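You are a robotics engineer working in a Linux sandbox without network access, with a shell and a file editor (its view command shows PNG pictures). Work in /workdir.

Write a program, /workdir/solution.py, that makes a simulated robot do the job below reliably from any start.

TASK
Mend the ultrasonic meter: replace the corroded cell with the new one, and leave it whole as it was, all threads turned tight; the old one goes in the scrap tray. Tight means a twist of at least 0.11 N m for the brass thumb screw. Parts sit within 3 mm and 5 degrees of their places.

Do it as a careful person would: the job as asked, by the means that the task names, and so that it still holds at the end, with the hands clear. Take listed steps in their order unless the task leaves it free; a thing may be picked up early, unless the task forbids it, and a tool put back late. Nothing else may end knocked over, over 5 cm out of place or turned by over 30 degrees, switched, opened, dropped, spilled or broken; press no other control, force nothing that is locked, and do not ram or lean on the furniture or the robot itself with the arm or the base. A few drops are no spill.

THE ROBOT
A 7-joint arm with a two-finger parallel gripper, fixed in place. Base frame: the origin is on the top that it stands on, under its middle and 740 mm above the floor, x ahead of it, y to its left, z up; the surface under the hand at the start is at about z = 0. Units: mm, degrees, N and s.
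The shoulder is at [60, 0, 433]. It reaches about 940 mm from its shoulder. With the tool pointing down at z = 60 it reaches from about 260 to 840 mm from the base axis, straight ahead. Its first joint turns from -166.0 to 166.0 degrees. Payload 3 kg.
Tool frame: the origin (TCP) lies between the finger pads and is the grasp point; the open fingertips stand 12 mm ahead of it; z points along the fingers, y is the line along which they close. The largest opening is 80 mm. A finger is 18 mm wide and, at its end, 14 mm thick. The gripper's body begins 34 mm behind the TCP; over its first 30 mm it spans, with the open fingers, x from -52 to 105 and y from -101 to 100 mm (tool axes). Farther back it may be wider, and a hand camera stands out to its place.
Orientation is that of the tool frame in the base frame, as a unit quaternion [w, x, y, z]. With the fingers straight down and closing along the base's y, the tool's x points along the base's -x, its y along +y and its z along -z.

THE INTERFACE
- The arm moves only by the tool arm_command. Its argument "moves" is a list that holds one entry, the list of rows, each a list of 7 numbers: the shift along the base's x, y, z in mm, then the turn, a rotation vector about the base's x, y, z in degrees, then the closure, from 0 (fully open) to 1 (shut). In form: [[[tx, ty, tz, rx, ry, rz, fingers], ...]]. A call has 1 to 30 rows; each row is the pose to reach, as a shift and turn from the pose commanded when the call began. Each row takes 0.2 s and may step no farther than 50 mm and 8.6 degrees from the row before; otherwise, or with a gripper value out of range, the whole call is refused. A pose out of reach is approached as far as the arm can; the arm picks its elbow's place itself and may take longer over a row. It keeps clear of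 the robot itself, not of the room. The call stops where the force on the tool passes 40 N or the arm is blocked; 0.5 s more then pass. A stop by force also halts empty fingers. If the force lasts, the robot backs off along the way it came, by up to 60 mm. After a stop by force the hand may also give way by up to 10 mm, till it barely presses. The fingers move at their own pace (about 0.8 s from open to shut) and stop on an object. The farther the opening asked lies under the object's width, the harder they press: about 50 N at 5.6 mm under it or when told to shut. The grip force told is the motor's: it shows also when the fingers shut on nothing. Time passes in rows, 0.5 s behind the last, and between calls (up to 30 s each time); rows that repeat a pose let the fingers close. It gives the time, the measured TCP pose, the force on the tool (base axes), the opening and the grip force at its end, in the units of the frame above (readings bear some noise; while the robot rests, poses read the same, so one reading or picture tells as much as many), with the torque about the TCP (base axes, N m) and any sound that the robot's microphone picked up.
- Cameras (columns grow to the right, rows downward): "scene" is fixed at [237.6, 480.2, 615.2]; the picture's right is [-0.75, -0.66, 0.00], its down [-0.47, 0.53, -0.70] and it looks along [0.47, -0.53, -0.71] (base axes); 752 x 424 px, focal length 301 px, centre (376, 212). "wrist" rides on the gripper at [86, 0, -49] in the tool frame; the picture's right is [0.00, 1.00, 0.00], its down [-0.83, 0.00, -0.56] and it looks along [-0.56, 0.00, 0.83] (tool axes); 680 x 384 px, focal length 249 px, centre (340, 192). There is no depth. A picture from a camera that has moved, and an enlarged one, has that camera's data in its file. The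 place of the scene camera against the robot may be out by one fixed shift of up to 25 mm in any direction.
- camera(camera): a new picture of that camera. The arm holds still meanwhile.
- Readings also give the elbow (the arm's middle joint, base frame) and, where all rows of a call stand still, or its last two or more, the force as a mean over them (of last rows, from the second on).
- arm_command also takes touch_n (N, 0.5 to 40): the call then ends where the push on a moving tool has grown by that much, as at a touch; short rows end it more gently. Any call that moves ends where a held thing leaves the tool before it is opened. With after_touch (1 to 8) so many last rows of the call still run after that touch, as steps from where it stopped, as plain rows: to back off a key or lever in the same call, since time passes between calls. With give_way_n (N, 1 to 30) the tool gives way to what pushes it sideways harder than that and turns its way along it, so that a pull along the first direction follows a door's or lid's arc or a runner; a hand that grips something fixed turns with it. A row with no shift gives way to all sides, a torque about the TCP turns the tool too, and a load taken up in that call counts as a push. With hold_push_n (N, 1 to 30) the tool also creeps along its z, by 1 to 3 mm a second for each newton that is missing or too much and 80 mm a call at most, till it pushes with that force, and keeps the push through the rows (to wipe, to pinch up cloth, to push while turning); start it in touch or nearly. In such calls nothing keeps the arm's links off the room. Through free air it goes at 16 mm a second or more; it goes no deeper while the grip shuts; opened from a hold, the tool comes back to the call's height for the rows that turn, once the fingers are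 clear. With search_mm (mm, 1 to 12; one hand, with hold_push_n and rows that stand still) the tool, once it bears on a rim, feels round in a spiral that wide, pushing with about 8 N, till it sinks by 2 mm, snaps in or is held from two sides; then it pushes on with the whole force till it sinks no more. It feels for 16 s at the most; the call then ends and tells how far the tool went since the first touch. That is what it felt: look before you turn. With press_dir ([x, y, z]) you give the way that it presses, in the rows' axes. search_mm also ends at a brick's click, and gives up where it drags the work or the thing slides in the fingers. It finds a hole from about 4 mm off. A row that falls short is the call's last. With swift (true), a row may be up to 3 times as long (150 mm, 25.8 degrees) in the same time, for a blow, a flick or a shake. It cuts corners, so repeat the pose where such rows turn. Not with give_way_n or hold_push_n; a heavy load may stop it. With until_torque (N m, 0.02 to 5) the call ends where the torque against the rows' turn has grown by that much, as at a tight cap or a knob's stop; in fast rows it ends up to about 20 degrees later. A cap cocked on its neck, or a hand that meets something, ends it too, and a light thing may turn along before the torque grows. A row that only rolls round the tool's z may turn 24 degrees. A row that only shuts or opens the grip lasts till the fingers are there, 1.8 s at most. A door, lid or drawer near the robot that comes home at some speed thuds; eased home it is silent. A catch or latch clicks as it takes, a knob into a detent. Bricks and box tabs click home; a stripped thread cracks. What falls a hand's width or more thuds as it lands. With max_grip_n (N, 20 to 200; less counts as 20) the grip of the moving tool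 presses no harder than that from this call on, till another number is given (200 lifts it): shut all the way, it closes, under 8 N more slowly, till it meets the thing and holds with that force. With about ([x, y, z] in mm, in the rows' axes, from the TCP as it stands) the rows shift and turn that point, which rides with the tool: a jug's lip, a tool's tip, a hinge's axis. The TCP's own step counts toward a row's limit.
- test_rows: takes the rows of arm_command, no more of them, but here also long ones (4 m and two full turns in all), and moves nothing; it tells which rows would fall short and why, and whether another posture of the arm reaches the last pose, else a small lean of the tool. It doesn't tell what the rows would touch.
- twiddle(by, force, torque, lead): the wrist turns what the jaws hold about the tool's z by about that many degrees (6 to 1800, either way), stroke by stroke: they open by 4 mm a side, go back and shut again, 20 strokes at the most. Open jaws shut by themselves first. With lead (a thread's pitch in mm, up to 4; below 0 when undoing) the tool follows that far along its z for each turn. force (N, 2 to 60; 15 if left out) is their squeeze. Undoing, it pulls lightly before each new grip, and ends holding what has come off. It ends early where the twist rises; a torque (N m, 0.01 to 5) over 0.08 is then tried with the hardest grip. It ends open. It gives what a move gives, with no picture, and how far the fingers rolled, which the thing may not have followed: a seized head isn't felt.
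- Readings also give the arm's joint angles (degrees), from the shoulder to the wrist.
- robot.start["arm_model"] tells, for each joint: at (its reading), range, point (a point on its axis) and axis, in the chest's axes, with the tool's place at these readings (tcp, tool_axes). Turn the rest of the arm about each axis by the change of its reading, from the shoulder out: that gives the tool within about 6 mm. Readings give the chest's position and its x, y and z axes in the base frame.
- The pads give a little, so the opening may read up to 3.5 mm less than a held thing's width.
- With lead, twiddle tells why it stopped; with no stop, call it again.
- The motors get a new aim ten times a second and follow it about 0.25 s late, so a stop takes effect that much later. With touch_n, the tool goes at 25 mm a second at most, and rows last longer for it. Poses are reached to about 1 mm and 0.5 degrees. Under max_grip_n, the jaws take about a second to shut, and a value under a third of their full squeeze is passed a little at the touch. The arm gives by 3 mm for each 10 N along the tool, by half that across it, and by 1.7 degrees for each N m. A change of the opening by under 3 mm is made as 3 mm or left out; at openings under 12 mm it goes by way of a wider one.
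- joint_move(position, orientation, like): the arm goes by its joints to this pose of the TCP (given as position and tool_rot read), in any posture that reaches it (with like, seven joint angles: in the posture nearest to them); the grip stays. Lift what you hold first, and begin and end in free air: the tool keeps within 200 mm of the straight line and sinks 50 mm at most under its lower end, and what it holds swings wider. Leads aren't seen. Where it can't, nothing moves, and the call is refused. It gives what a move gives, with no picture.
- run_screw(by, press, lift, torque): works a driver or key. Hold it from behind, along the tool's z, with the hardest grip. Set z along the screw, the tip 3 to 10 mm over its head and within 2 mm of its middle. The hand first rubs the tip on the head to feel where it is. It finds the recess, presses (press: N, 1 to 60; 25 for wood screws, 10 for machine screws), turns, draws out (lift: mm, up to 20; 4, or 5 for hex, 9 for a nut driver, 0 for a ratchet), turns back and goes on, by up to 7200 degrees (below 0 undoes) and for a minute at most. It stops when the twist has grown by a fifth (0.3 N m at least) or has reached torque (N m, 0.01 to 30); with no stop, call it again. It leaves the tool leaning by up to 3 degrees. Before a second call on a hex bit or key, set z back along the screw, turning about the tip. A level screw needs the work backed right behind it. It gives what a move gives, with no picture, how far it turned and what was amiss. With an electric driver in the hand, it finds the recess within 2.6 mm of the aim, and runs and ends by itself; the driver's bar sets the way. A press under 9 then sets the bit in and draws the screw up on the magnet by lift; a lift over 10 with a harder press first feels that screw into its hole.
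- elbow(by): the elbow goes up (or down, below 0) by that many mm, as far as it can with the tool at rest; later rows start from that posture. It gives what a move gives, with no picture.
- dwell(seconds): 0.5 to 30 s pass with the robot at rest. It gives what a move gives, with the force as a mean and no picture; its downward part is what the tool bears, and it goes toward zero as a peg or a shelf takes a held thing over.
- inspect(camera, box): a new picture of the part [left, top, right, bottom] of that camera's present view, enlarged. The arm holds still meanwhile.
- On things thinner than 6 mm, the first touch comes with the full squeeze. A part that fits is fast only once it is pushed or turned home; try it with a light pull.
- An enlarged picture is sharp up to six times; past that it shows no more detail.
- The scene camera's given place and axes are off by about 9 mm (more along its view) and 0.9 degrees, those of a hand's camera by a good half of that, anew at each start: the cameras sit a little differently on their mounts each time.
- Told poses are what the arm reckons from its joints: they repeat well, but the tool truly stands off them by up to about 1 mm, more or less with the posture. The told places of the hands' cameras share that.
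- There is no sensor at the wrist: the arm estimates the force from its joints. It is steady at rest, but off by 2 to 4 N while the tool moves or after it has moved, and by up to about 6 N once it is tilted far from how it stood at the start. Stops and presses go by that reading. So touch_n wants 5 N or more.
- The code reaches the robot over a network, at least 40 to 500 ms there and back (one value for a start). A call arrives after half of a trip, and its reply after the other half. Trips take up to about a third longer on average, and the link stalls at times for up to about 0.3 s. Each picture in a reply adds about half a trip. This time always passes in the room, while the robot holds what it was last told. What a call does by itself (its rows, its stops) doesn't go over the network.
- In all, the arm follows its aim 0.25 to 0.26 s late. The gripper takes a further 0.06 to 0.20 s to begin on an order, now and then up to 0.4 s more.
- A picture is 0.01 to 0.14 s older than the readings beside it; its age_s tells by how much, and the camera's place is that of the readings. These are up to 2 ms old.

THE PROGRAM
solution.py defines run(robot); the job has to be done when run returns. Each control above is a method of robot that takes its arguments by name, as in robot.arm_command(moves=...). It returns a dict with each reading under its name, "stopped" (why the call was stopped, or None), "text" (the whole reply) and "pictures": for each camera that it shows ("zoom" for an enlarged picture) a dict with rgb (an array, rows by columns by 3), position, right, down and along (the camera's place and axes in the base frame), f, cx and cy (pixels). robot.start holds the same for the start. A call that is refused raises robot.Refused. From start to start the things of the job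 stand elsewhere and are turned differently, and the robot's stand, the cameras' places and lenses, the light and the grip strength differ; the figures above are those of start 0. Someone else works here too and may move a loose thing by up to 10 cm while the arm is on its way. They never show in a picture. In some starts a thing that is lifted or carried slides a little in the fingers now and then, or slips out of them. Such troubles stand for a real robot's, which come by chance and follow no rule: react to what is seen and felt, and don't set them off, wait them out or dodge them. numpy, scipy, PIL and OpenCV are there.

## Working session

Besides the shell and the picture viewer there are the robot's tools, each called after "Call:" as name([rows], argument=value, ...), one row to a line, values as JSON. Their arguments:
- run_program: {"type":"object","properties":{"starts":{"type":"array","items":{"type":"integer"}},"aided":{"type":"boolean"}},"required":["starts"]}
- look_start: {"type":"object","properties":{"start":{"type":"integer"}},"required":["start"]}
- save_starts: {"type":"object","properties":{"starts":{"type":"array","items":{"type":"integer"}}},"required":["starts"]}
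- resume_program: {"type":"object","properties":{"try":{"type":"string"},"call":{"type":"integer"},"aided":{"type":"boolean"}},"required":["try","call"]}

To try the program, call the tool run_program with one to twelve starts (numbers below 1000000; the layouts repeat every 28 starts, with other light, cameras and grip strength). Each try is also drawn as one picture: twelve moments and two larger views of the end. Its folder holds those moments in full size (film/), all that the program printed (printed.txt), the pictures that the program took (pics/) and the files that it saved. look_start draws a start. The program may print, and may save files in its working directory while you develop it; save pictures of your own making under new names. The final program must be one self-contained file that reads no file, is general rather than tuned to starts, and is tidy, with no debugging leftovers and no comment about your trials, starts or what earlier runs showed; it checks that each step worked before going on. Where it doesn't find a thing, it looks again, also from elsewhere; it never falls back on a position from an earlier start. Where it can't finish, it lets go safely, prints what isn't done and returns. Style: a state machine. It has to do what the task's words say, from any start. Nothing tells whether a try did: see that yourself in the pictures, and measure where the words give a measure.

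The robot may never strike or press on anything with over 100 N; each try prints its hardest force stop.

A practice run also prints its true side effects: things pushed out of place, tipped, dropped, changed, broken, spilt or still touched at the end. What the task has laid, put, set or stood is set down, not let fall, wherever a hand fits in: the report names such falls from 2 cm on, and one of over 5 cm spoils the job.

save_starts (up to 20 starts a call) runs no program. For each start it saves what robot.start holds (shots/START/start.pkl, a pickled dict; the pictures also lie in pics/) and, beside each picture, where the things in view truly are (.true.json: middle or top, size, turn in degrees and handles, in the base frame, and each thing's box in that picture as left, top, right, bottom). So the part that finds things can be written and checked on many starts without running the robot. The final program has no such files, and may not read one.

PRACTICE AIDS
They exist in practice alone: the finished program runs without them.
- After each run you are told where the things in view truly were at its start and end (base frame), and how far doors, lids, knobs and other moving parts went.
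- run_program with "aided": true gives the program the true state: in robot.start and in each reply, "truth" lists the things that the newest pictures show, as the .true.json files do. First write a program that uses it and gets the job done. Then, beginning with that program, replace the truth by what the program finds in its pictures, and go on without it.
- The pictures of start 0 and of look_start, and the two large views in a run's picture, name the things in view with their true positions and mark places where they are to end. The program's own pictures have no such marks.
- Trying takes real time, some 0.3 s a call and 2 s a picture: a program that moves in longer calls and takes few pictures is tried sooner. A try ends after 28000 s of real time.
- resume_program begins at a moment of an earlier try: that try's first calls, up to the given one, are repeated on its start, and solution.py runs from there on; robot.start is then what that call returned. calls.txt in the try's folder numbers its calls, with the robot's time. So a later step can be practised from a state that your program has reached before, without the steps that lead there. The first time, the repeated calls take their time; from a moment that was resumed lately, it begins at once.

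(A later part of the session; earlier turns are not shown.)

Call:
run_program(starts=[1020,1021,1022,1023,1024,1025,1026,1027])

```text
start 1020: the program ran to its end; ended at 524 s after 230 calls; force stops 0; side effects: none; picture: runs/061_start1020/film.png
truly, at the start (base frame, mm): white battery cover middle [588.0, -105.0, 92.0], turned 135.0 degrees; new cell middle [507.0, 23.0, 11.0], turned 6.0 degrees; brass thumb screw middle [619.0, -136.0, 97.0], turned 135.0 degrees; brass thumb screw middle [557.0, -74.0, 97.0], turned 135.0 degrees; scrap tray top [665.0, -354.0, 4.0], turned -45.0 degrees
truly, at the end (base frame, mm): white battery cover middle [588.0, -105.0, 92.0], turned 135.0 degrees; brass thumb screw middle [619.0, -136.0, 97.0], turned -68.0 degrees; brass thumb screw middle [557.0, -74.0, 97.0], turned -66.0 degrees; corroded cell middle [664.0, -353.0, 13.0], turned 135.0 degrees; scrap tray top [665.0, -354.0, 4.0], turned -45.0 degrees; scrap tray middle [665.0, -354.0, 15.0], turned 135.0 degrees; leaflet middle [441.0, -408.0, 133.0], turned 128.0 degrees

start 1021: the program ran to its end; ended at 574 s after 229 calls; force stops 0; side effects: none; picture: runs/061_start1021/film.png
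truly, at the start (base frame, mm): white battery cover middle [458.0, 305.0, 92.0], turned -135.0 degrees; new cell middle [284.0, 197.0, 9.0], turned 94.0 degrees; brass thumb screw middle [489.0, 336.0, 97.0], turned -135.0 degrees; brass thumb screw middle [427.0, 274.0, 97.0], turned -135.0 degrees; scrap tray top [707.0, 382.0, 4.0], turned 45.0 degrees; leaflet middle [581.0, 24.0, 133.0], turned -127.0 degrees
truly, at the end (base frame, mm): white battery cover middle [458.0, 305.0, 92.0], turned -135.0 degrees; brass thumb screw middle [489.0, 336.0, 97.0], turned 18.0 degrees; brass thumb screw middle [427.0, 274.0, 97.0], turned 16.0 degrees; corroded cell middle [705.0, 380.0, 13.0], turned -135.0 degrees; scrap tray top [707.0, 382.0, 4.0], turned 45.0 degrees; leaflet middle [581.0, 24.0, 133.0], turned -127.0 degrees; scrap tray middle [707.0, 382.0, 15.0], turned -135.0 degrees

start 1022: the program ran to its end; ended at 517 s after 229 calls; force stops 0; side effects: none; picture: runs/061_start1022/film.png
truly, at the start (base frame, mm): white battery cover middle [158.0, 490.0, 92.0], turned -90.0 degrees; new cell middle [64.0, 401.0, 9.0], turned 21.0 degrees; brass thumb screw middle [158.0, 534.0, 97.0], turned -90.0 degrees; brass thumb screw middle [158.0, 446.0, 97.0], turned -90.0 degrees; scrap tray top [280.0, 720.0, 4.0], turned 90.0 degrees; leaflet middle [493.0, 520.0, 133.0], turned -96.0 degrees
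truly, at the end (base frame, mm): white battery cover middle [158.0, 490.0, 92.0], turned -90.0 degrees; brass thumb screw middle [158.0, 534.0, 97.0], turned 64.0 degrees; brass thumb screw middle [158.0, 446.0, 97.0], turned 60.0 degrees; corroded cell middle [277.0, 717.0, 13.0], turned -90.0 degrees; scrap tray top [280.0, 720.0, 4.0], turned 90.0 degrees; scrap tray middle [280.0, 720.0, 15.0], turned -90.0 degrees; leaflet middle [493.0, 520.0, 133.0], turned -96.0 degrees

start 1023: the program ran to its end; ended at 513 s after 230 calls; force stops 0; side effects: none; picture: runs/061_start1023/film.png
truly, at the start (base frame, mm): white battery cover middle [211.0, 482.0, 92.0], turned -135.0 degrees; new cell middle [44.0, 313.0, 13.0], turned 43.0 degrees; brass thumb screw middle [242.0, 513.0, 97.0], turned -135.0 degrees; brass thumb screw middle [180.0, 451.0, 97.0], turned -135.0 degrees; scrap tray top [460.0, 559.0, 4.0], turned 45.0 degrees
truly, at the end (base frame, mm): white battery cover middle [211.0, 482.0, 92.0], turned -135.0 degrees; brass thumb screw middle [242.0, 513.0, 97.0], turned 13.0 degrees; brass thumb screw middle [180.0, 451.0, 97.0], turned 12.0 degrees; corroded cell middle [459.0, 559.0, 13.0], turned -135.0 degrees; scrap tray top [460.0, 559.0, 4.0], turned 45.0 degrees; scrap tray middle [460.0, 559.0, 15.0], turned -135.0 degrees; leaflet middle [411.0, 208.0, 133.0], turned -136.0 degrees

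start 1024: the program ran to its end; ended at 521 s after 230 calls; force stops 0; side effects: none; picture: runs/061_start1024/film.png
truly, at the start (base frame, mm): white battery cover middle [490.0, 342.0, 92.0], turned 180.0 degrees; new cell middle [360.0, 445.0, 9.0], turned 6.0 degrees; brass thumb screw middle [534.0, 342.0, 97.0], turned -180.0 degrees; brass thumb screw middle [446.0, 342.0, 97.0], turned -180.0 degrees; scrap tray top [720.0, 220.0, 4.0], turned 0.0 degrees
truly, at the end (base frame, mm): white battery cover middle [490.0, 343.0, 92.0], turned 180.0 degrees; brass thumb screw middle [534.0, 342.0, 97.0], turned -29.0 degrees; brass thumb screw middle [446.0, 342.0, 97.0], turned -30.0 degrees; corroded cell middle [719.0, 225.0, 13.0], turned -180.0 degrees; scrap tray top [720.0, 220.0, 4.0], turned 0.0 degrees; scrap tray middle [720.0, 220.0, 15.0], turned -180.0 degrees; leaflet middle [614.0, -19.0, 133.0], turned -179.0 degrees

start 1025: the program ran to its end; ended at 536 s after 244 calls; force stops 0; side effects: none; picture: runs/061_start1025/film.png
truly, at the start (base frame, mm): white battery cover middle [320.0, 402.0, 92.0], turned 45.0 degrees; new cell middle [386.0, 543.0, 9.0], turned 104.0 degrees; brass thumb screw middle [288.0, 371.0, 97.0], turned 45.0 degrees; brass thumb screw middle [351.0, 433.0, 97.0], turned 45.0 degrees; scrap tray top [371.0, 316.0, 4.0], turned 54.0 degrees; leaflet middle [121.0, 619.0, 133.0], turned 42.0 degrees; scrap tray middle [371.0, 316.0, 15.0], turned -126.0 degrees
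truly, at the end (base frame, mm): white battery cover middle [320.0, 402.0, 92.0], turned 45.0 degrees; brass thumb screw middle [288.0, 371.0, 97.0], turned -160.0 degrees; brass thumb screw middle [351.0, 433.0, 97.0], turned -161.0 degrees; corroded cell middle [370.0, 317.0, 13.0], turned 98.0 degrees; scrap tray top [371.0, 316.0, 4.0], turned 54.0 degrees; scrap tray middle [371.0, 316.0, 15.0], turned -126.0 degrees; leaflet middle [121.0, 619.0, 133.0], turned 42.0 degrees

start 1026: the program ran to its end; ended at 653 s after 298 calls; force stops 0; side effects: none; picture: runs/061_start1026/film.png
truly, at the start (base frame, mm): white battery cover middle [208.0, 440.0, 92.0], turned -90.0 degrees; new cell middle [340.0, 328.0, 9.0], turned -165.0 degrees; brass thumb screw middle [208.0, 484.0, 97.0], turned -90.0 degrees; brass thumb screw middle [208.0, 396.0, 97.0], turned -90.0 degrees; scrap tray top [330.0, 670.0, 4.0], turned 90.0 degrees
truly, at the end (base frame, mm): white battery cover middle [208.0, 440.0, 92.0], turned -90.0 degrees; brass thumb screw middle [208.0, 484.0, 97.0], turned 62.0 degrees; brass thumb screw middle [208.0, 396.0, 97.0], turned 59.0 degrees; corroded cell middle [323.0, 663.0, 13.0], turned -45.0 degrees; scrap tray top [330.0, 670.0, 4.0], turned 90.0 degrees; leaflet middle [495.0, 499.0, 133.0], turned -90.0 degrees; scrap tray middle [330.0, 670.0, 15.0], turned -90.0 degrees

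start 1027: the program ran to its end; ended at 657 s after 228 calls; force stops 0; side effects: none; picture: runs/061_start1027/film.png
truly, at the start (base frame, mm): white battery cover middle [540.0, 342.0, 92.0], turned 180.0 degrees; new cell middle [467.0, 517.0, 9.0], turned -103.0 degrees; brass thumb screw middle [584.0, 342.0, 97.0], turned -180.0 degrees; brass thumb screw middle [496.0, 342.0, 97.0], turned -180.0 degrees; scrap tray top [770.0, 220.0, 4.0], turned 0.0 degrees; leaflet middle [433.0, 50.0, 133.0], turned 166.0 degrees
truly, at the end (base frame, mm): white battery cover middle [540.0, 342.0, 92.0], turned -180.0 degrees; brass thumb screw middle [584.0, 342.0, 97.0], turned -27.0 degrees; brass thumb screw middle [496.0, 342.0, 97.0], turned -30.0 degrees; corroded cell middle [768.0, 226.0, 13.0], turned -180.0 degrees; scrap tray top [770.0, 220.0, 4.0], turned 0.0 degrees; leaflet middle [433.0, 50.0, 133.0], turned 166.0 degrees; scrap tray middle [770.0, 220.0, 15.0], turned -180.0 degrees
```

```bash
cd /workdir && md5sum solution.py final.py bak/final_1245.py && cat x_probe_full.py | tail -60 && ls runs | tail -40
```

```text
4c75273ed4c7435b6eaec91134a4f61a  solution.py
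4c75273ed4c7435b6eaec91134a4f61a  final.py
4c75273ed4c7435b6eaec91134a4f61a  bak/final_1245.py
        standing = np.where(np.arange(7) == 1, 0, stretched)
        postures = np.array([first, stretched, standing, (80, 0, 0, 12, 0, 55, 0), (80, 0, 0, 125, 0, 55, 0)])
        for start, end in zip(postures, postures[1:]):
            for joints in np.linspace(start, end, 5)[1:]:
                self.swing(tool_for(self.robot.start["arm_model"], joints), joints)

    def feel(self, goal, force, step=4.0):
        """Go slowly toward a pose until the push has grown by that force; gives the mm that are left."""
        self.follow(straight_way(self.aim, goal, step), touch_n=force)
        return distance(self.pose, goal)

    def open(self, opening):
        self.load = None
        if abs(self.width - opening) > 1.5 or self.reading["gripper_force"] > 3:
            self.rows([[0, 0, 0, 0, 0, 0, 1 - opening / 80]])

    def shut(self, force):
        self.rows([[0, 0, 0, 0, 0, 0, 1.0]], max_grip_n=force)

    def twiddle(self, **arguments):
        """Let the wrist turn a screw; gives the reply's words."""
        self.reading = self.robot.twiddle(**arguments)
        self.closure, self.aim = 1 - self.width / 80, self.pose
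        return self.reading["text"]

    def _view(self, picture):
        fingers = [(self.pose, grown(box, 1.0)) for box in finger_boxes(self.width)]
        return View(picture, self.mount_error, self.cast, fingers)

    def look(self):
        """A picture of the bench; what the hand holds counts as being in the way."""
        view = self._view(self.robot.camera(camera="wrist")["pictures"]["wrist"])
        if self.load:
            view.blockers.append((self.held, grown(SHAPES[self.load.name][0], 3)))
        return view

    def look_at(self, points):
        """An enlarged picture that takes in those points."""
        whole = View(self.lens)
        pixels = whole.project(points, self.pose @ self.mount @ motion(*self.mount_error))
        low, high = np.clip(pixels.min(0), 0, whole.size), np.clip(pixels.max(0), 0, whole.size)
        size = whole.size * np.clip(((high - low) / whole.size).max(), 0.2, 1.0)
        corner = np.clip((low + high - size) / 2, 0, whole.size - size)
        box = [int(value) for value in (*corner, *(corner + size))]
        return self._view(self.robot.inspect(camera="wrist", box=box)["pictures"]["zoom"])

def run(robot):
    def screws():
        d=robot.camera(camera='wrist'); return d,[t for t in d['truth'] if 'screw' in t['name']]
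    d,ts=screws()
    robot.start['pictures']=d['pictures']
    arm=Arm(robot); arm.closure=1-arm.width/80
    print([(t['centre'],t['yaw']) for t in ts])
    for t in ts:
        x,y,_=t['centre']; goal=tool_at((x,y,DECK_Z+COVER_HEIGHT+14.3),-100)
        arm.open(30); arm.move(raised(goal,40)); arm.feel(goal,9)
        for tq in (0.11,0.13,0.15):
            w=arm.twiddle(by=360,force=15,torque=tq,lead=0.7)
            print('  ',tq,w.split('chest axes')[1].split('\n',1)[1:],[(s['centre'],s['yaw']) for s in screws()[1]])
        arm.open(30); arm.move(raised(goal,60))
057_start547
057_start548
057_start549
057_start550
057_start551
057_start552
057_start553
057_start554
057_start555
057_start556
057_start557
058_start1000
058_start1001
058_start1002
058_start1003
058_start1004
058_start1005
058_start1006
058_start1007
058_start1008
058_start1009
058_start1010
058_start1011
059_start1009
060_start1012
060_start1013
060_start1014
060_start1015
060_start1016
060_start1017
060_start1018
060_start1019
061_start1020
061_start1021
061_start1022
061_start1023
061_start1024
061_start1025
061_start1026
061_start1027
```

```bash
cd /workdir && cat t23.py && python3 t23.py 060 061
```

```text
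import sys,glob,cv2,numpy as np
# t23.py RUN.. : the close picture of the holder taken before the cover goes back on
ims=[]
for d in sorted(sum((glob.glob('runs/%s_start*'%a) for a in sys.argv[1:]),[])):
    fs=sorted(glob.glob(d+'/pics/*.png'))
    last=max(i for i,f in enumerate(fs) if f.endswith('wrist.png'))
    im=cv2.resize(cv2.imread(fs[last-1]),(380,215),interpolation=cv2.INTER_AREA)
    cv2.putText(im,d.split('start')[1]+' '+fs[last-1].split('/')[-1],(4,16),0,.5,(0,255,255),2); ims.append(im)
while len(ims)%4: ims.append(np.zeros_like(ims[0]))
cv2.imwrite('pics/holder.png',np.vstack([np.hstack(ims[i:i+4]) for i in range(0,len(ims),4)]))
```

View /workdir/pics/holder.png

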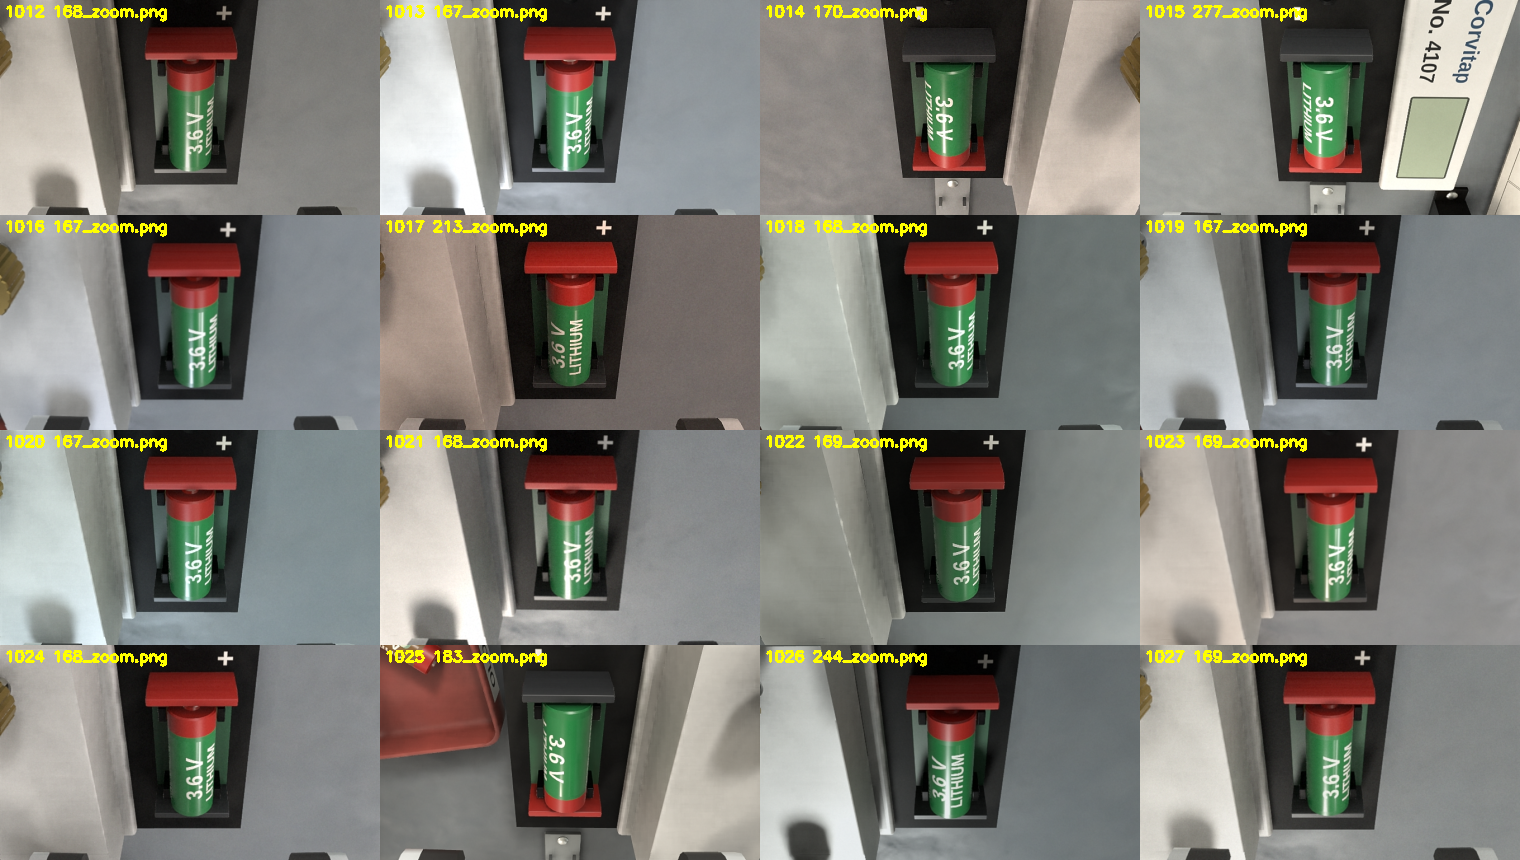

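```bash
cd /workdir && tail -12 runs/060_start1016/calls.txt; ls runs/060_start1016; cp x_probe_full.py solution.py
```

```text
218 505.4 s arm_command
219 507.1 s arm_command
220 512.7 s arm_command
221 514.4 s arm_command
222 519.9 s arm_command
223 522.7 s arm_command
224 537.4 s twiddle
225 538.6 s arm_command
226 540.9 s arm_command
227 542.2 s arm_command
228 543.4 s arm_command
229 546.1 s arm_command
calls.txt
film
film.png
pics
printed.txt
solution.py
```

Call:
resume_program(try="runs/060_start1016", call=229, aided=true)

```text
start 1016: the program ran to its end; ended at 639 s after 21 calls; force stops 0; side effects: none; picture: runs/062_start1016/film.png
truly, at the start (base frame, mm): white battery cover middle [518.0, -105.0, 92.0], turned 135.0 degrees; new cell middle [369.0, -46.0, 9.0], turned -173.0 degrees; brass thumb screw middle [549.0, -136.0, 97.0], turned 135.0 degrees; brass thumb screw middle [486.0, -74.0, 97.0], turned 135.0 degrees; scrap tray top [594.0, -354.0, 4.0], turned -45.0 degrees; leaflet middle [330.0, -374.0, 133.0], turned 127.0 degrees; scrap tray middle [594.0, -354.0, 15.0], turned 135.0 degrees
truly, at the end (base frame, mm): white battery cover middle [517.0, -104.0, 92.0], turned 135.0 degrees; brass thumb screw middle [549.0, -136.0, 97.0], turned -58.0 degrees; brass thumb screw middle [486.0, -74.0, 97.0], turned -69.0 degrees; leaflet middle [330.0, -374.0, 133.0], turned 127.0 degrees; scrap tray middle [594.0, -354.0, 15.0], turned 135.0 degrees
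[([549.0, -136.0, 97.0], -57.0), ([486.0, -74.0, 97.0], -69.0)]
   0.11 ['fingers rolled: 21.0\nstrokes: 2\nstopped: the twist at the wrist rose to the torque asked for'] [([549.0, -136.0, 97.0], -57.0), ([486.0, -74.0, 97.0], -69.0)]
   0.13 ['fingers rolled: 2.0\nstrokes: 2\nstopped: the twist at the wrist rose to the torque asked for'] [([549.0, -136.0, 97.0], -57.0), ([486.0, -74.0, 97.0], -69.0)]
   0.15 ['fingers rolled: 16.0\nstrokes: 2\nstopped: the twist at the wrist rose to the torque asked for'] [([549.0, -136.0, 97.0], -58.0), ([486.0, -74.0, 97.0], -69.0)]
   0.11 ['fingers rolled: 2.0\nstrokes: 2\nstopped: the twist at the wrist rose to the torque asked for'] [([549.0, -136.0, 97.0], -58.0), ([486.0, -74.0, 97.0], -69.0)]
   0.13 ['fingers rolled: 2.0\nstrokes: 2\nstopped: the twist at the wrist rose to the torque asked for'] [([549.0, -136.0, 97.0], -58.0), ([486.0, -74.0, 97.0], -69.0)]
   0.15 ['fingers rolled: 15.0\nstrokes: 2\nstopped: the twist at the wrist rose to the torque asked for'] [([549.0, -136.0, 97.0], -58.0), ([486.0, -74.0, 97.0], -69.0)]
```

```bash
cd /workdir && cp final.py solution.py && md5sum solution.py && for s in 060_start1015 061_start1026 060_start1017; do echo == $s; awk '{printf "%s:%s:%s ", $1,$2,substr($4,1,3)}' runs/$s/calls.txt; echo; ls runs/$s/pics | grep png | tr '\n' ' '; echo; done
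```

```text
4c75273ed4c7435b6eaec91134a4f61a  solution.py
== 060_start1015
1:1.6:joi 2:3.2:joi 3:5.0:joi 4:6.6:joi 5:8.3:joi 6:10.3:joi 7:11.6:joi 8:12.9:joi 9:14.6:joi 10:16.6:joi 11:19.2:joi 12:22.4:joi 13:25.4:joi 14:28.4:joi 15:32.0:joi 16:34.9:joi 17:36.1:arm 18:37.6:arm 19:37.9:cam 20:40.9:arm 21:41.1:cam 22:42.7:arm 23:43.0:cam 24:47.0:arm 25:47.3:cam 26:51.4:arm 27:51.6:cam 28:55.9:arm 29:56.1:ins 30:59.0:arm 31:59.3:ins 32:61.8:arm 33:62.1:ins 34:65.0:arm 35:65.3:ins 36:67.8:arm 37:68.0:ins 38:72.8:arm 39:74.3:arm 40:76.6:arm 41:78.0:arm 42:83.5:arm 43:84.7:arm 44:90.2:arm 45:91.4:arm 46:97.0:arm 47:98.3:arm 48:103.9:arm 49:105.2:arm 50:110.8:arm 51:112.0:arm 52:117.5:arm 53:118.7:arm 54:124.2:arm 55:125.3:arm 56:130.9:arm 57:132.4:arm 58:138.0:arm 59:139.3:arm 60:144.9:arm 61:146.3:arm 62:147.8:arm 63:149.0:arm 64:150.1:arm 65:151.2:arm 66:152.7:arm 67:154.2:arm 68:156.6:arm 69:157.9:arm 70:163.5:arm 71:164.6:arm 72:170.3:arm 73:171.4:arm 74:177.2:arm 75:178.3:arm 76:183.9:arm 77:185.2:arm 78:190.8:arm 79:191.9:arm 80:197.4:arm 81:198.8:arm 82:204.3:arm 83:205.7:arm 84:211.2:arm 85:212.7:arm 86:218.2:arm 87:219.3:arm 88:224.9:arm 89:226.4:arm 90:228.0:arm 91:229.1:arm 92:230.2:arm 93:231.4:arm 94:232.8:arm 95:238.0:arm 96:240.1:arm 97:240.3:ins 98:241.7:arm 99:243.6:arm 100:245.4:arm 101:247.4:arm 102:248.7:arm 103:249.0:ins 104:250.3:arm 105:254.2:arm 106:254.5:ins 107:255.8:arm 108:257.4:arm 109:257.6:ins 110:260.6:arm 111:262.6:arm 112:263.8:arm 113:265.4:arm 114:265.6:ins 115:267.1:arm 116:268.7:arm 117:271.0:arm 118:272.2:arm 119:274.5:arm 120:278.6:arm 121:278.9:cam 122:284.0:arm 123:287.1:arm 124:288.3:arm 125:289.8:arm 126:291.2:arm 127:291.4:ins 128:294.5:arm 129:294.7:cam 130:302.6:arm 131:305.2:arm 132:306.3:arm 133:307.4:arm 134:308.6:arm 135:309.7:arm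 136:310.9:arm 137:312.8:arm 138:314.5:arm 139:315.9:arm 140:316.1:cam 141:323.8:arm 142:324.9:arm 143:325.2:ins 144:332.5:arm 145:334.6:arm 146:335.7:arm 147:336.8:arm 148:338.0:arm 149:339.2:arm 150:340.4:arm 151:341.5:arm 152:341.7:cam 153:346.9:arm 154:349.8:arm 155:350.1:cam 156:357.6:arm 157:359.0:arm 158:359.2:ins 159:366.3:arm 160:371.3:arm 161:375.7:arm 162:377.5:arm 163:379.0:arm 164:379.2:cam 165:384.4:arm 166:387.4:arm 167:387.6:cam 168:395.0:arm 169:396.4:arm 170:396.7:ins 171:404.1:arm 172:405.3:arm 173:406.8:arm 174:407.1:cam 175:411.2:arm 176:411.5:ins 177:412.8:arm 178:415.0:arm 179:416.8:arm 180:418.8:arm 181:420.1:arm 182:424.3:arm 183:424.6:ins 184:425.9:arm 185:427.4:arm 186:427.7:ins 187:429.0:arm 188:430.8:arm 189:431.0:ins 190:432.4:arm 191:434.4:arm 192:435.7:arm 193:437.1:arm 194:437.3:ins 195:440.7:arm 196:440.9:cam 197:448.1:arm 198:453.2:arm 199:457.4:arm 200:457.6:ins 201:464.1:arm 202:466.5:arm 203:468.4:arm 204:470.1:arm 205:473.8:arm 206:475.7:arm 207:476.9:arm 208:478.0:arm 209:480.2:arm 210:480.4:cam 211:482.3:arm 212:484.5:arm 213:484.8:ins 214:486.5:arm 215:489.0:arm 216:490.2:arm 217:491.9:arm 218:496.5:arm 219:496.8:ins 220:498.5:arm 221:498.8:ins 222:500.1:arm 223:500.3:ins 224:501.7:arm 225:504.9:arm 226:506.0:arm 227:507.6:arm 228:508.8:arm 229:510.1:arm 230:511.3:arm 231:513.7:arm 232:515.0:arm 233:516.5:arm 234:516.8:ins 235:519.0:arm 236:519.3:cam 237:525.7:arm 238:527.1:arm 239:527.4:ins 240:528.7:arm 241:530.6:arm 242:532.5:arm 243:534.4:arm 244:535.8:arm 245:539.8:arm 246:540.0:ins 247:541.3:arm 248:542.9:arm 249:543.1:ins 250:544.4:arm 251:546.4:arm 252:546.6:ins 253:547.9:arm 254:549.9:arm 255:551.2:arm 256:552.6:arm 257:552.8:ins 258:554.3:arm 259:559.7:arm 260:561.9:arm 261:564.4:arm 262:566.1:arm 263:571.7:arm 264:573.4:arm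 265:579.0:arm 266:580.1:arm 267:581.7:arm 268:582.8:arm 269:583.9:arm 270:585.1:arm 271:586.5:arm 272:588.1:arm 273:590.6:arm 274:592.6:arm 275:598.1:arm 276:599.9:arm 277:605.7:arm 278:607.0:arm 279:608.7:arm 280:609.8:arm 281:610.9:arm 282:612.1:arm 283:613.7:arm 284:614.8:arm 285:617.2:arm 286:619.2:arm 287:624.7:arm 288:626.5:arm 289:632.0:arm 290:633.7:arm 291:639.4:arm 292:641.1:arm 293:646.7:arm 294:648.4:arm 295:654.0:arm 296:655.7:arm 297:661.3:arm 298:662.8:arm 299:668.4:arm 300:671.2:arm 301:687.2:twi 302:688.5:arm 303:690.9:arm 304:692.0:arm 305:693.2:arm 306:698.1:arm 307:699.9:arm 308:702.2:arm 309:704.0:arm 310:709.5:arm 311:711.2:arm 312:716.9:arm 313:718.7:arm 314:724.2:arm 315:725.9:arm 316:731.5:arm 317:733.0:arm 318:738.6:arm 319:740.3:arm 320:745.9:arm 321:747.6:arm 322:753.2:arm 323:755.9:arm 324:772.2:twi 325:773.4:arm 326:775.7:arm 327:776.9:arm 328:778.0:arm 329:781.0:arm 
000_scene.png 000_wrist.png 025_wrist.png 027_wrist.png 030_wrist.png 032_wrist.png 035_wrist.png 037_zoom.png 040_zoom.png 042_zoom.png 045_zoom.png 047_zoom.png 126_zoom.png 133_zoom.png 136_zoom.png 140_zoom.png 145_zoom.png 153_wrist.png 160_zoom.png 162_wrist.png 174_wrist.png 178_zoom.png 188_wrist.png 191_wrist.png 194_zoom.png 201_wrist.png 205_wrist.png 208_zoom.png 212_wrist.png 215_zoom.png 222_zoom.png 225_zoom.png 228_zoom.png 234_zoom.png 236_wrist.png 241_zoom.png 251_wrist.png 255_zoom.png 261_zoom.png 263_zoom.png 265_zoom.png 277_zoom.png 279_wrist.png 282_zoom.png 290_zoom.png 293_zoom.png 296_zoom.png 301_zoom.png 
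== 061_start1026
1:1.2:arm 2:4.2:arm 3:4.4:cam 4:7.4:arm 5:7.7:cam 6:9.3:arm 7:9.6:cam 8:13.7:arm 9:14.0:cam 10:18.1:arm 11:18.4:cam 12:22.7:arm 13:23.0:ins 14:25.6:arm 15:25.9:ins 16:28.8:arm 17:29.1:ins 18:31.6:arm 19:31.9:ins 20:35.0:arm 21:35.2:ins 22:40.0:arm 23:41.4:arm 24:43.9:arm 25:45.3:arm 26:50.9:arm 27:52.1:arm 28:57.6:arm 29:58.8:arm 30:64.8:arm 31:66.0:arm 32:71.5:arm 33:72.9:arm 34:78.6:arm 35:80.0:arm 36:85.5:arm 37:86.7:arm 38:92.2:arm 39:93.4:arm 40:99.0:arm 41:100.2:arm 42:105.7:arm 43:106.9:arm 44:112.5:arm 45:113.9:arm 46:115.5:arm 47:116.7:arm 48:117.8:arm 49:119.0:arm 50:120.5:arm 51:122.0:arm 52:124.4:arm 53:125.6:arm 54:131.2:arm 55:132.6:arm 56:138.2:arm 57:139.5:arm 58:145.1:arm 59:146.4:arm 60:152.1:arm 61:153.2:arm 62:158.8:arm 63:159.9:arm 64:165.7:arm 65:166.9:arm 66:172.5:arm 67:173.6:arm 68:179.2:arm 69:180.4:arm 70:186.0:arm 71:187.2:arm 72:192.8:arm 73:194.2:arm 74:195.7:arm 75:196.9:arm 76:198.1:arm 77:199.3:arm 78:200.7:arm 79:203.9:arm 80:204.2:ins 81:205.5:arm 82:207.6:arm 83:209.4:arm 84:211.4:arm 85:212.8:arm 86:213.1:ins 87:214.4:arm 88:218.4:arm 89:218.7:ins 90:220.1:arm 91:221.8:arm 92:222.1:ins 93:223.4:arm 94:225.5:arm 95:226.7:arm 96:228.1:arm 97:228.4:ins 98:229.9:arm 99:231.5:arm 100:233.9:arm 101:235.1:arm 102:237.5:arm 103:242.0:arm 104:242.3:cam 105:244.4:arm 106:247.4:arm 107:249.1:arm 108:250.6:arm 109:252.2:arm 110:252.5:ins 111:255.4:arm 112:255.7:cam 113:257.8:arm 114:262.0:arm 115:262.3:ins 116:264.2:arm 117:264.5:cam 118:266.8:arm 119:267.1:cam 120:268.7:arm 121:271.6:arm 122:271.8:ins 123:274.0:arm 124:276.4:arm 125:278.2:arm 126:279.8:arm 127:280.0:cam 128:282.2:arm 129:282.5:ins 130:284.7:arm 131:287.1:arm 132:288.9:arm 133:290.5:arm 134:290.8:cam 135:292.8:arm 136:293.0:ins 137:295.0:arm 138:297.4:arm 139:299.2:arm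 140:300.8:arm 141:301.1:cam 142:303.1:arm 143:303.3:ins 144:305.5:arm 145:307.9:arm 146:309.7:arm 147:311.3:arm 148:311.6:cam 149:313.7:arm 150:314.1:ins 151:316.3:arm 152:318.7:arm 153:320.5:arm 154:322.1:arm 155:322.4:cam 156:324.4:arm 157:324.7:ins 158:326.7:arm 159:329.1:arm 160:330.9:arm 161:332.5:arm 162:332.9:cam 163:335.0:arm 164:335.2:ins 165:337.4:arm 166:339.8:arm 167:341.6:arm 168:343.1:arm 169:343.4:cam 170:345.3:arm 171:345.6:ins 172:347.6:arm 173:350.0:arm 174:351.9:arm 175:353.5:arm 176:353.8:cam 177:355.9:arm 178:356.2:ins 179:358.3:arm 180:360.6:arm 181:362.4:arm 182:364.0:arm 183:364.3:cam 184:366.4:arm 185:366.6:ins 186:368.5:arm 187:371.1:arm 188:372.4:arm 189:374.2:arm 190:378.4:arm 191:378.6:ins 192:380.4:arm 193:380.7:ins 194:382.1:arm 195:382.4:ins 196:383.8:arm 197:387.0:arm 198:388.2:arm 199:389.5:arm 200:390.7:arm 201:392.1:arm 202:393.2:arm 203:395.6:arm 204:397.0:arm 205:398.4:arm 206:398.7:ins 207:400.7:arm 208:401.0:cam 209:404.3:arm 210:404.6:ins 211:407.1:arm 212:409.3:arm 213:411.0:arm 214:413.0:arm 215:414.4:arm 216:414.6:ins 217:416.0:arm 218:420.0:arm 219:420.3:ins 220:421.6:arm 221:423.6:arm 222:423.9:ins 223:425.3:arm 224:427.2:arm 225:428.4:arm 226:429.8:arm 227:430.1:ins 228:431.5:arm 229:436.5:arm 230:438.9:arm 231:440.5:arm 232:446.1:arm 233:447.7:arm 234:453.3:arm 235:454.6:arm 236:456.1:arm 237:457.5:arm 238:458.7:arm 239:459.9:arm 240:461.4:arm 241:463.0:arm 242:465.4:arm 243:467.1:arm 244:472.7:arm 245:474.3:arm 246:479.9:arm 247:481.4:arm 248:483.1:arm 249:484.2:arm 250:485.4:arm 251:486.6:arm 252:488.1:arm 253:489.2:arm 254:491.9:arm 255:493.6:arm 256:499.2:arm 257:500.8:arm 258:506.4:arm 259:507.9:arm 260:513.5:arm 261:515.0:arm 262:520.6:arm 263:522.0:arm 264:527.6:arm 265:529.2:arm 266:534.7:arm 267:536.3:arm 268:541.9:arm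 269:544.6:arm 270:560.9:twi 271:562.1:arm 272:564.5:arm 273:565.7:arm 274:566.9:arm 275:572.1:arm 276:574.0:arm 277:576.7:arm 278:578.4:arm 279:584.0:arm 280:585.6:arm 281:591.1:arm 282:592.7:arm 283:598.3:arm 284:599.9:arm 285:605.5:arm 286:607.0:arm 287:612.6:arm 288:614.5:arm 289:620.3:arm 290:621.9:arm 291:627.5:arm 292:630.2:arm 293:644.5:twi 294:645.7:arm 295:648.1:arm 296:649.2:arm 297:650.4:arm 298:653.0:arm 
000_scene.png 000_wrist.png 003_wrist.png 006_wrist.png 008_wrist.png 011_wrist.png 013_wrist.png 016_zoom.png 018_zoom.png 021_zoom.png 023_zoom.png 026_zoom.png 106_zoom.png 112_zoom.png 116_zoom.png 119_zoom.png 124_zoom.png 132_wrist.png 139_zoom.png 142_wrist.png 145_zoom.png 147_wrist.png 149_wrist.png 153_zoom.png 158_wrist.png 160_zoom.png 166_wrist.png 168_zoom.png 173_wrist.png 176_zoom.png 181_wrist.png 183_zoom.png 189_wrist.png 191_zoom.png 196_wrist.png 198_zoom.png 204_wrist.png 206_zoom.png 211_wrist.png 214_zoom.png 219_wrist.png 221_zoom.png 228_zoom.png 230_zoom.png 232_zoom.png 244_zoom.png 246_wrist.png 248_zoom.png 254_zoom.png 258_zoom.png 261_zoom.png 266_zoom.png 
== 060_start1017
1:1.0:arm 2:3.2:arm 3:3.3:cam 4:6.1:arm 5:6.2:cam 6:7.5:arm 7:7.6:cam 8:11.4:arm 9:11.5:cam 10:15.4:arm 11:15.4:cam 12:19.5:arm 13:19.6:ins 14:22.3:arm 15:22.4:ins 16:24.7:arm 17:24.8:ins 18:27.5:arm 19:27.6:ins 20:29.9:arm 21:30.0:ins 22:34.2:arm 23:35.5:arm 24:37.6:arm 25:38.8:arm 26:44.2:arm 27:45.2:arm 28:50.6:arm 29:51.8:arm 30:57.2:arm 31:58.4:arm 32:63.8:arm 33:64.8:arm 34:70.2:arm 35:71.3:arm 36:76.9:arm 37:77.9:arm 38:83.3:arm 39:84.5:arm 40:89.8:arm 41:91.0:arm 42:96.6:arm 43:97.6:arm 44:103.0:arm 45:104.2:arm 46:105.6:arm 47:106.6:arm 48:107.6:arm 49:108.6:arm 50:109.9:arm 51:111.4:arm 52:113.6:arm 53:114.8:arm 54:120.2:arm 55:121.3:arm 56:126.7:arm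 57:127.9:arm 58:133.3:arm 59:134.3:arm 60:139.7:arm 61:140.9:arm 62:146.3:arm 63:147.3:arm 64:152.7:arm 65:153.8:arm 66:159.2:arm 67:160.2:arm 68:165.6:arm 69:166.8:arm 70:172.2:arm 71:173.3:arm 72:178.9:arm 73:179.9:arm 74:181.3:arm 75:182.3:arm 76:183.2:arm 77:184.2:arm 78:185.4:arm 79:187.2:arm 80:187.3:ins 81:188.4:arm 82:190.2:arm 83:191.7:arm 84:193.5:arm 85:194.7:arm 86:194.8:ins 87:195.8:arm 88:199.6:arm 89:199.7:ins 90:200.8:arm 91:202.2:arm 92:202.3:ins 93:203.4:arm 94:205.2:arm 95:206.2:arm 96:207.4:arm 97:207.5:ins 98:208.9:arm 99:210.3:arm 100:212.5:arm 101:213.7:arm 102:215.8:arm 103:220.5:arm 104:220.6:cam 105:222.5:arm 106:225.3:arm 107:226.5:arm 108:227.9:arm 109:229.1:arm 110:229.2:ins 111:232.9:arm 112:233.0:cam 113:235.4:arm 114:239.4:arm 115:239.5:ins 116:240.8:arm 117:243.0:arm 118:244.2:arm 119:245.8:arm 120:250.6:arm 121:251.7:arm 122:253.4:arm 123:254.8:arm 124:254.9:cam 125:258.8:arm 126:260.8:arm 127:260.9:ins 128:264.3:arm 129:266.5:arm 130:267.9:arm 131:269.5:arm 132:273.2:arm 133:275.0:arm 134:275.9:arm 135:277.2:arm 136:278.6:arm 137:278.6:cam 138:280.3:arm 139:285.3:arm 140:286.5:arm 141:286.7:ins 142:287.9:arm 143:290.1:arm 144:291.1:arm 145:292.7:arm 146:294.4:arm 147:295.6:arm 148:297.2:arm 149:298.6:arm 150:298.7:cam 151:301.1:arm 152:306.2:arm 153:308.8:arm 154:308.9:ins 155:310.6:arm 156:312.9:arm 157:314.1:arm 158:315.7:arm 159:321.9:arm 160:324.6:arm 161:324.6:ins 162:326.1:arm 163:326.4:ins 164:327.4:arm 165:327.5:ins 166:328.6:arm 167:331.6:arm 168:332.6:arm 169:333.6:arm 170:334.6:arm 171:335.8:arm 172:340.7:arm 173:341.9:arm 174:344.1:arm 175:345.3:arm 176:346.5:arm 177:346.6:ins 178:348.3:arm 179:348.4:cam 180:352.2:arm 181:352.3:ins 182:354.6:arm 183:356.4:arm 184:357.9:arm 185:359.7:arm 186:360.9:arm 187:361.0:ins 188:362.1:arm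 189:365.8:arm 190:365.9:ins 191:367.0:arm 192:368.8:arm 193:368.9:ins 194:370.0:arm 195:371.8:arm 196:373.2:arm 197:374.4:arm 198:374.5:ins 199:375.8:arm 200:380.8:arm 201:382.6:arm 202:385.0:arm 203:386.4:arm 204:391.7:arm 205:393.1:arm 206:398.5:arm 207:399.9:arm 208:401.3:arm 209:402.3:arm 210:403.3:arm 211:404.3:arm 212:405.6:arm 213:407.0:arm 214:409.5:arm 215:411.0:arm 216:416.4:arm 217:417.8:arm 218:423.2:arm 219:424.6:arm 220:425.9:arm 221:426.9:arm 222:427.9:arm 223:428.9:arm 224:430.4:arm 225:431.4:arm 226:433.6:arm 227:435.2:arm 228:440.7:arm 229:442.1:arm 230:447.4:arm 231:448.8:arm 232:454.2:arm 233:455.6:arm 234:461.0:arm 235:462.4:arm 236:467.8:arm 237:469.2:arm 238:474.6:arm 239:475.9:arm 240:481.3:arm 241:483.9:arm 242:499.5:twi 243:500.5:arm 244:502.7:arm 245:503.6:arm 246:504.6:arm 247:509.7:arm 248:511.3:arm 249:513.6:arm 250:515.2:arm 251:520.6:arm 252:522.2:arm 253:527.6:arm 254:529.0:arm 255:534.4:arm 256:535.8:arm 257:541.1:arm 258:542.5:arm 259:547.9:arm 260:549.3:arm 261:554.7:arm 262:556.1:arm 263:561.5:arm 264:564.2:arm 265:578.1:twi 266:579.2:arm 267:581.4:arm 268:582.4:arm 269:583.4:arm 270:585.6:arm 
000_scene.png 000_wrist.png 003_wrist.png 006_wrist.png 008_wrist.png 011_wrist.png 013_wrist.png 016_zoom.png 018_zoom.png 021_zoom.png 023_zoom.png 026_zoom.png 105_zoom.png 112_zoom.png 115_zoom.png 119_zoom.png 124_zoom.png 132_wrist.png 139_zoom.png 141_wrist.png 145_zoom.png 155_wrist.png 158_zoom.png 169_wrist.png 174_zoom.png 183_wrist.png 188_zoom.png 196_zoom.png 198_zoom.png 200_zoom.png 213_zoom.png 215_wrist.png 217_zoom.png 224_zoom.png 227_zoom.png 230_zoom.png 235_zoom.png 
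```

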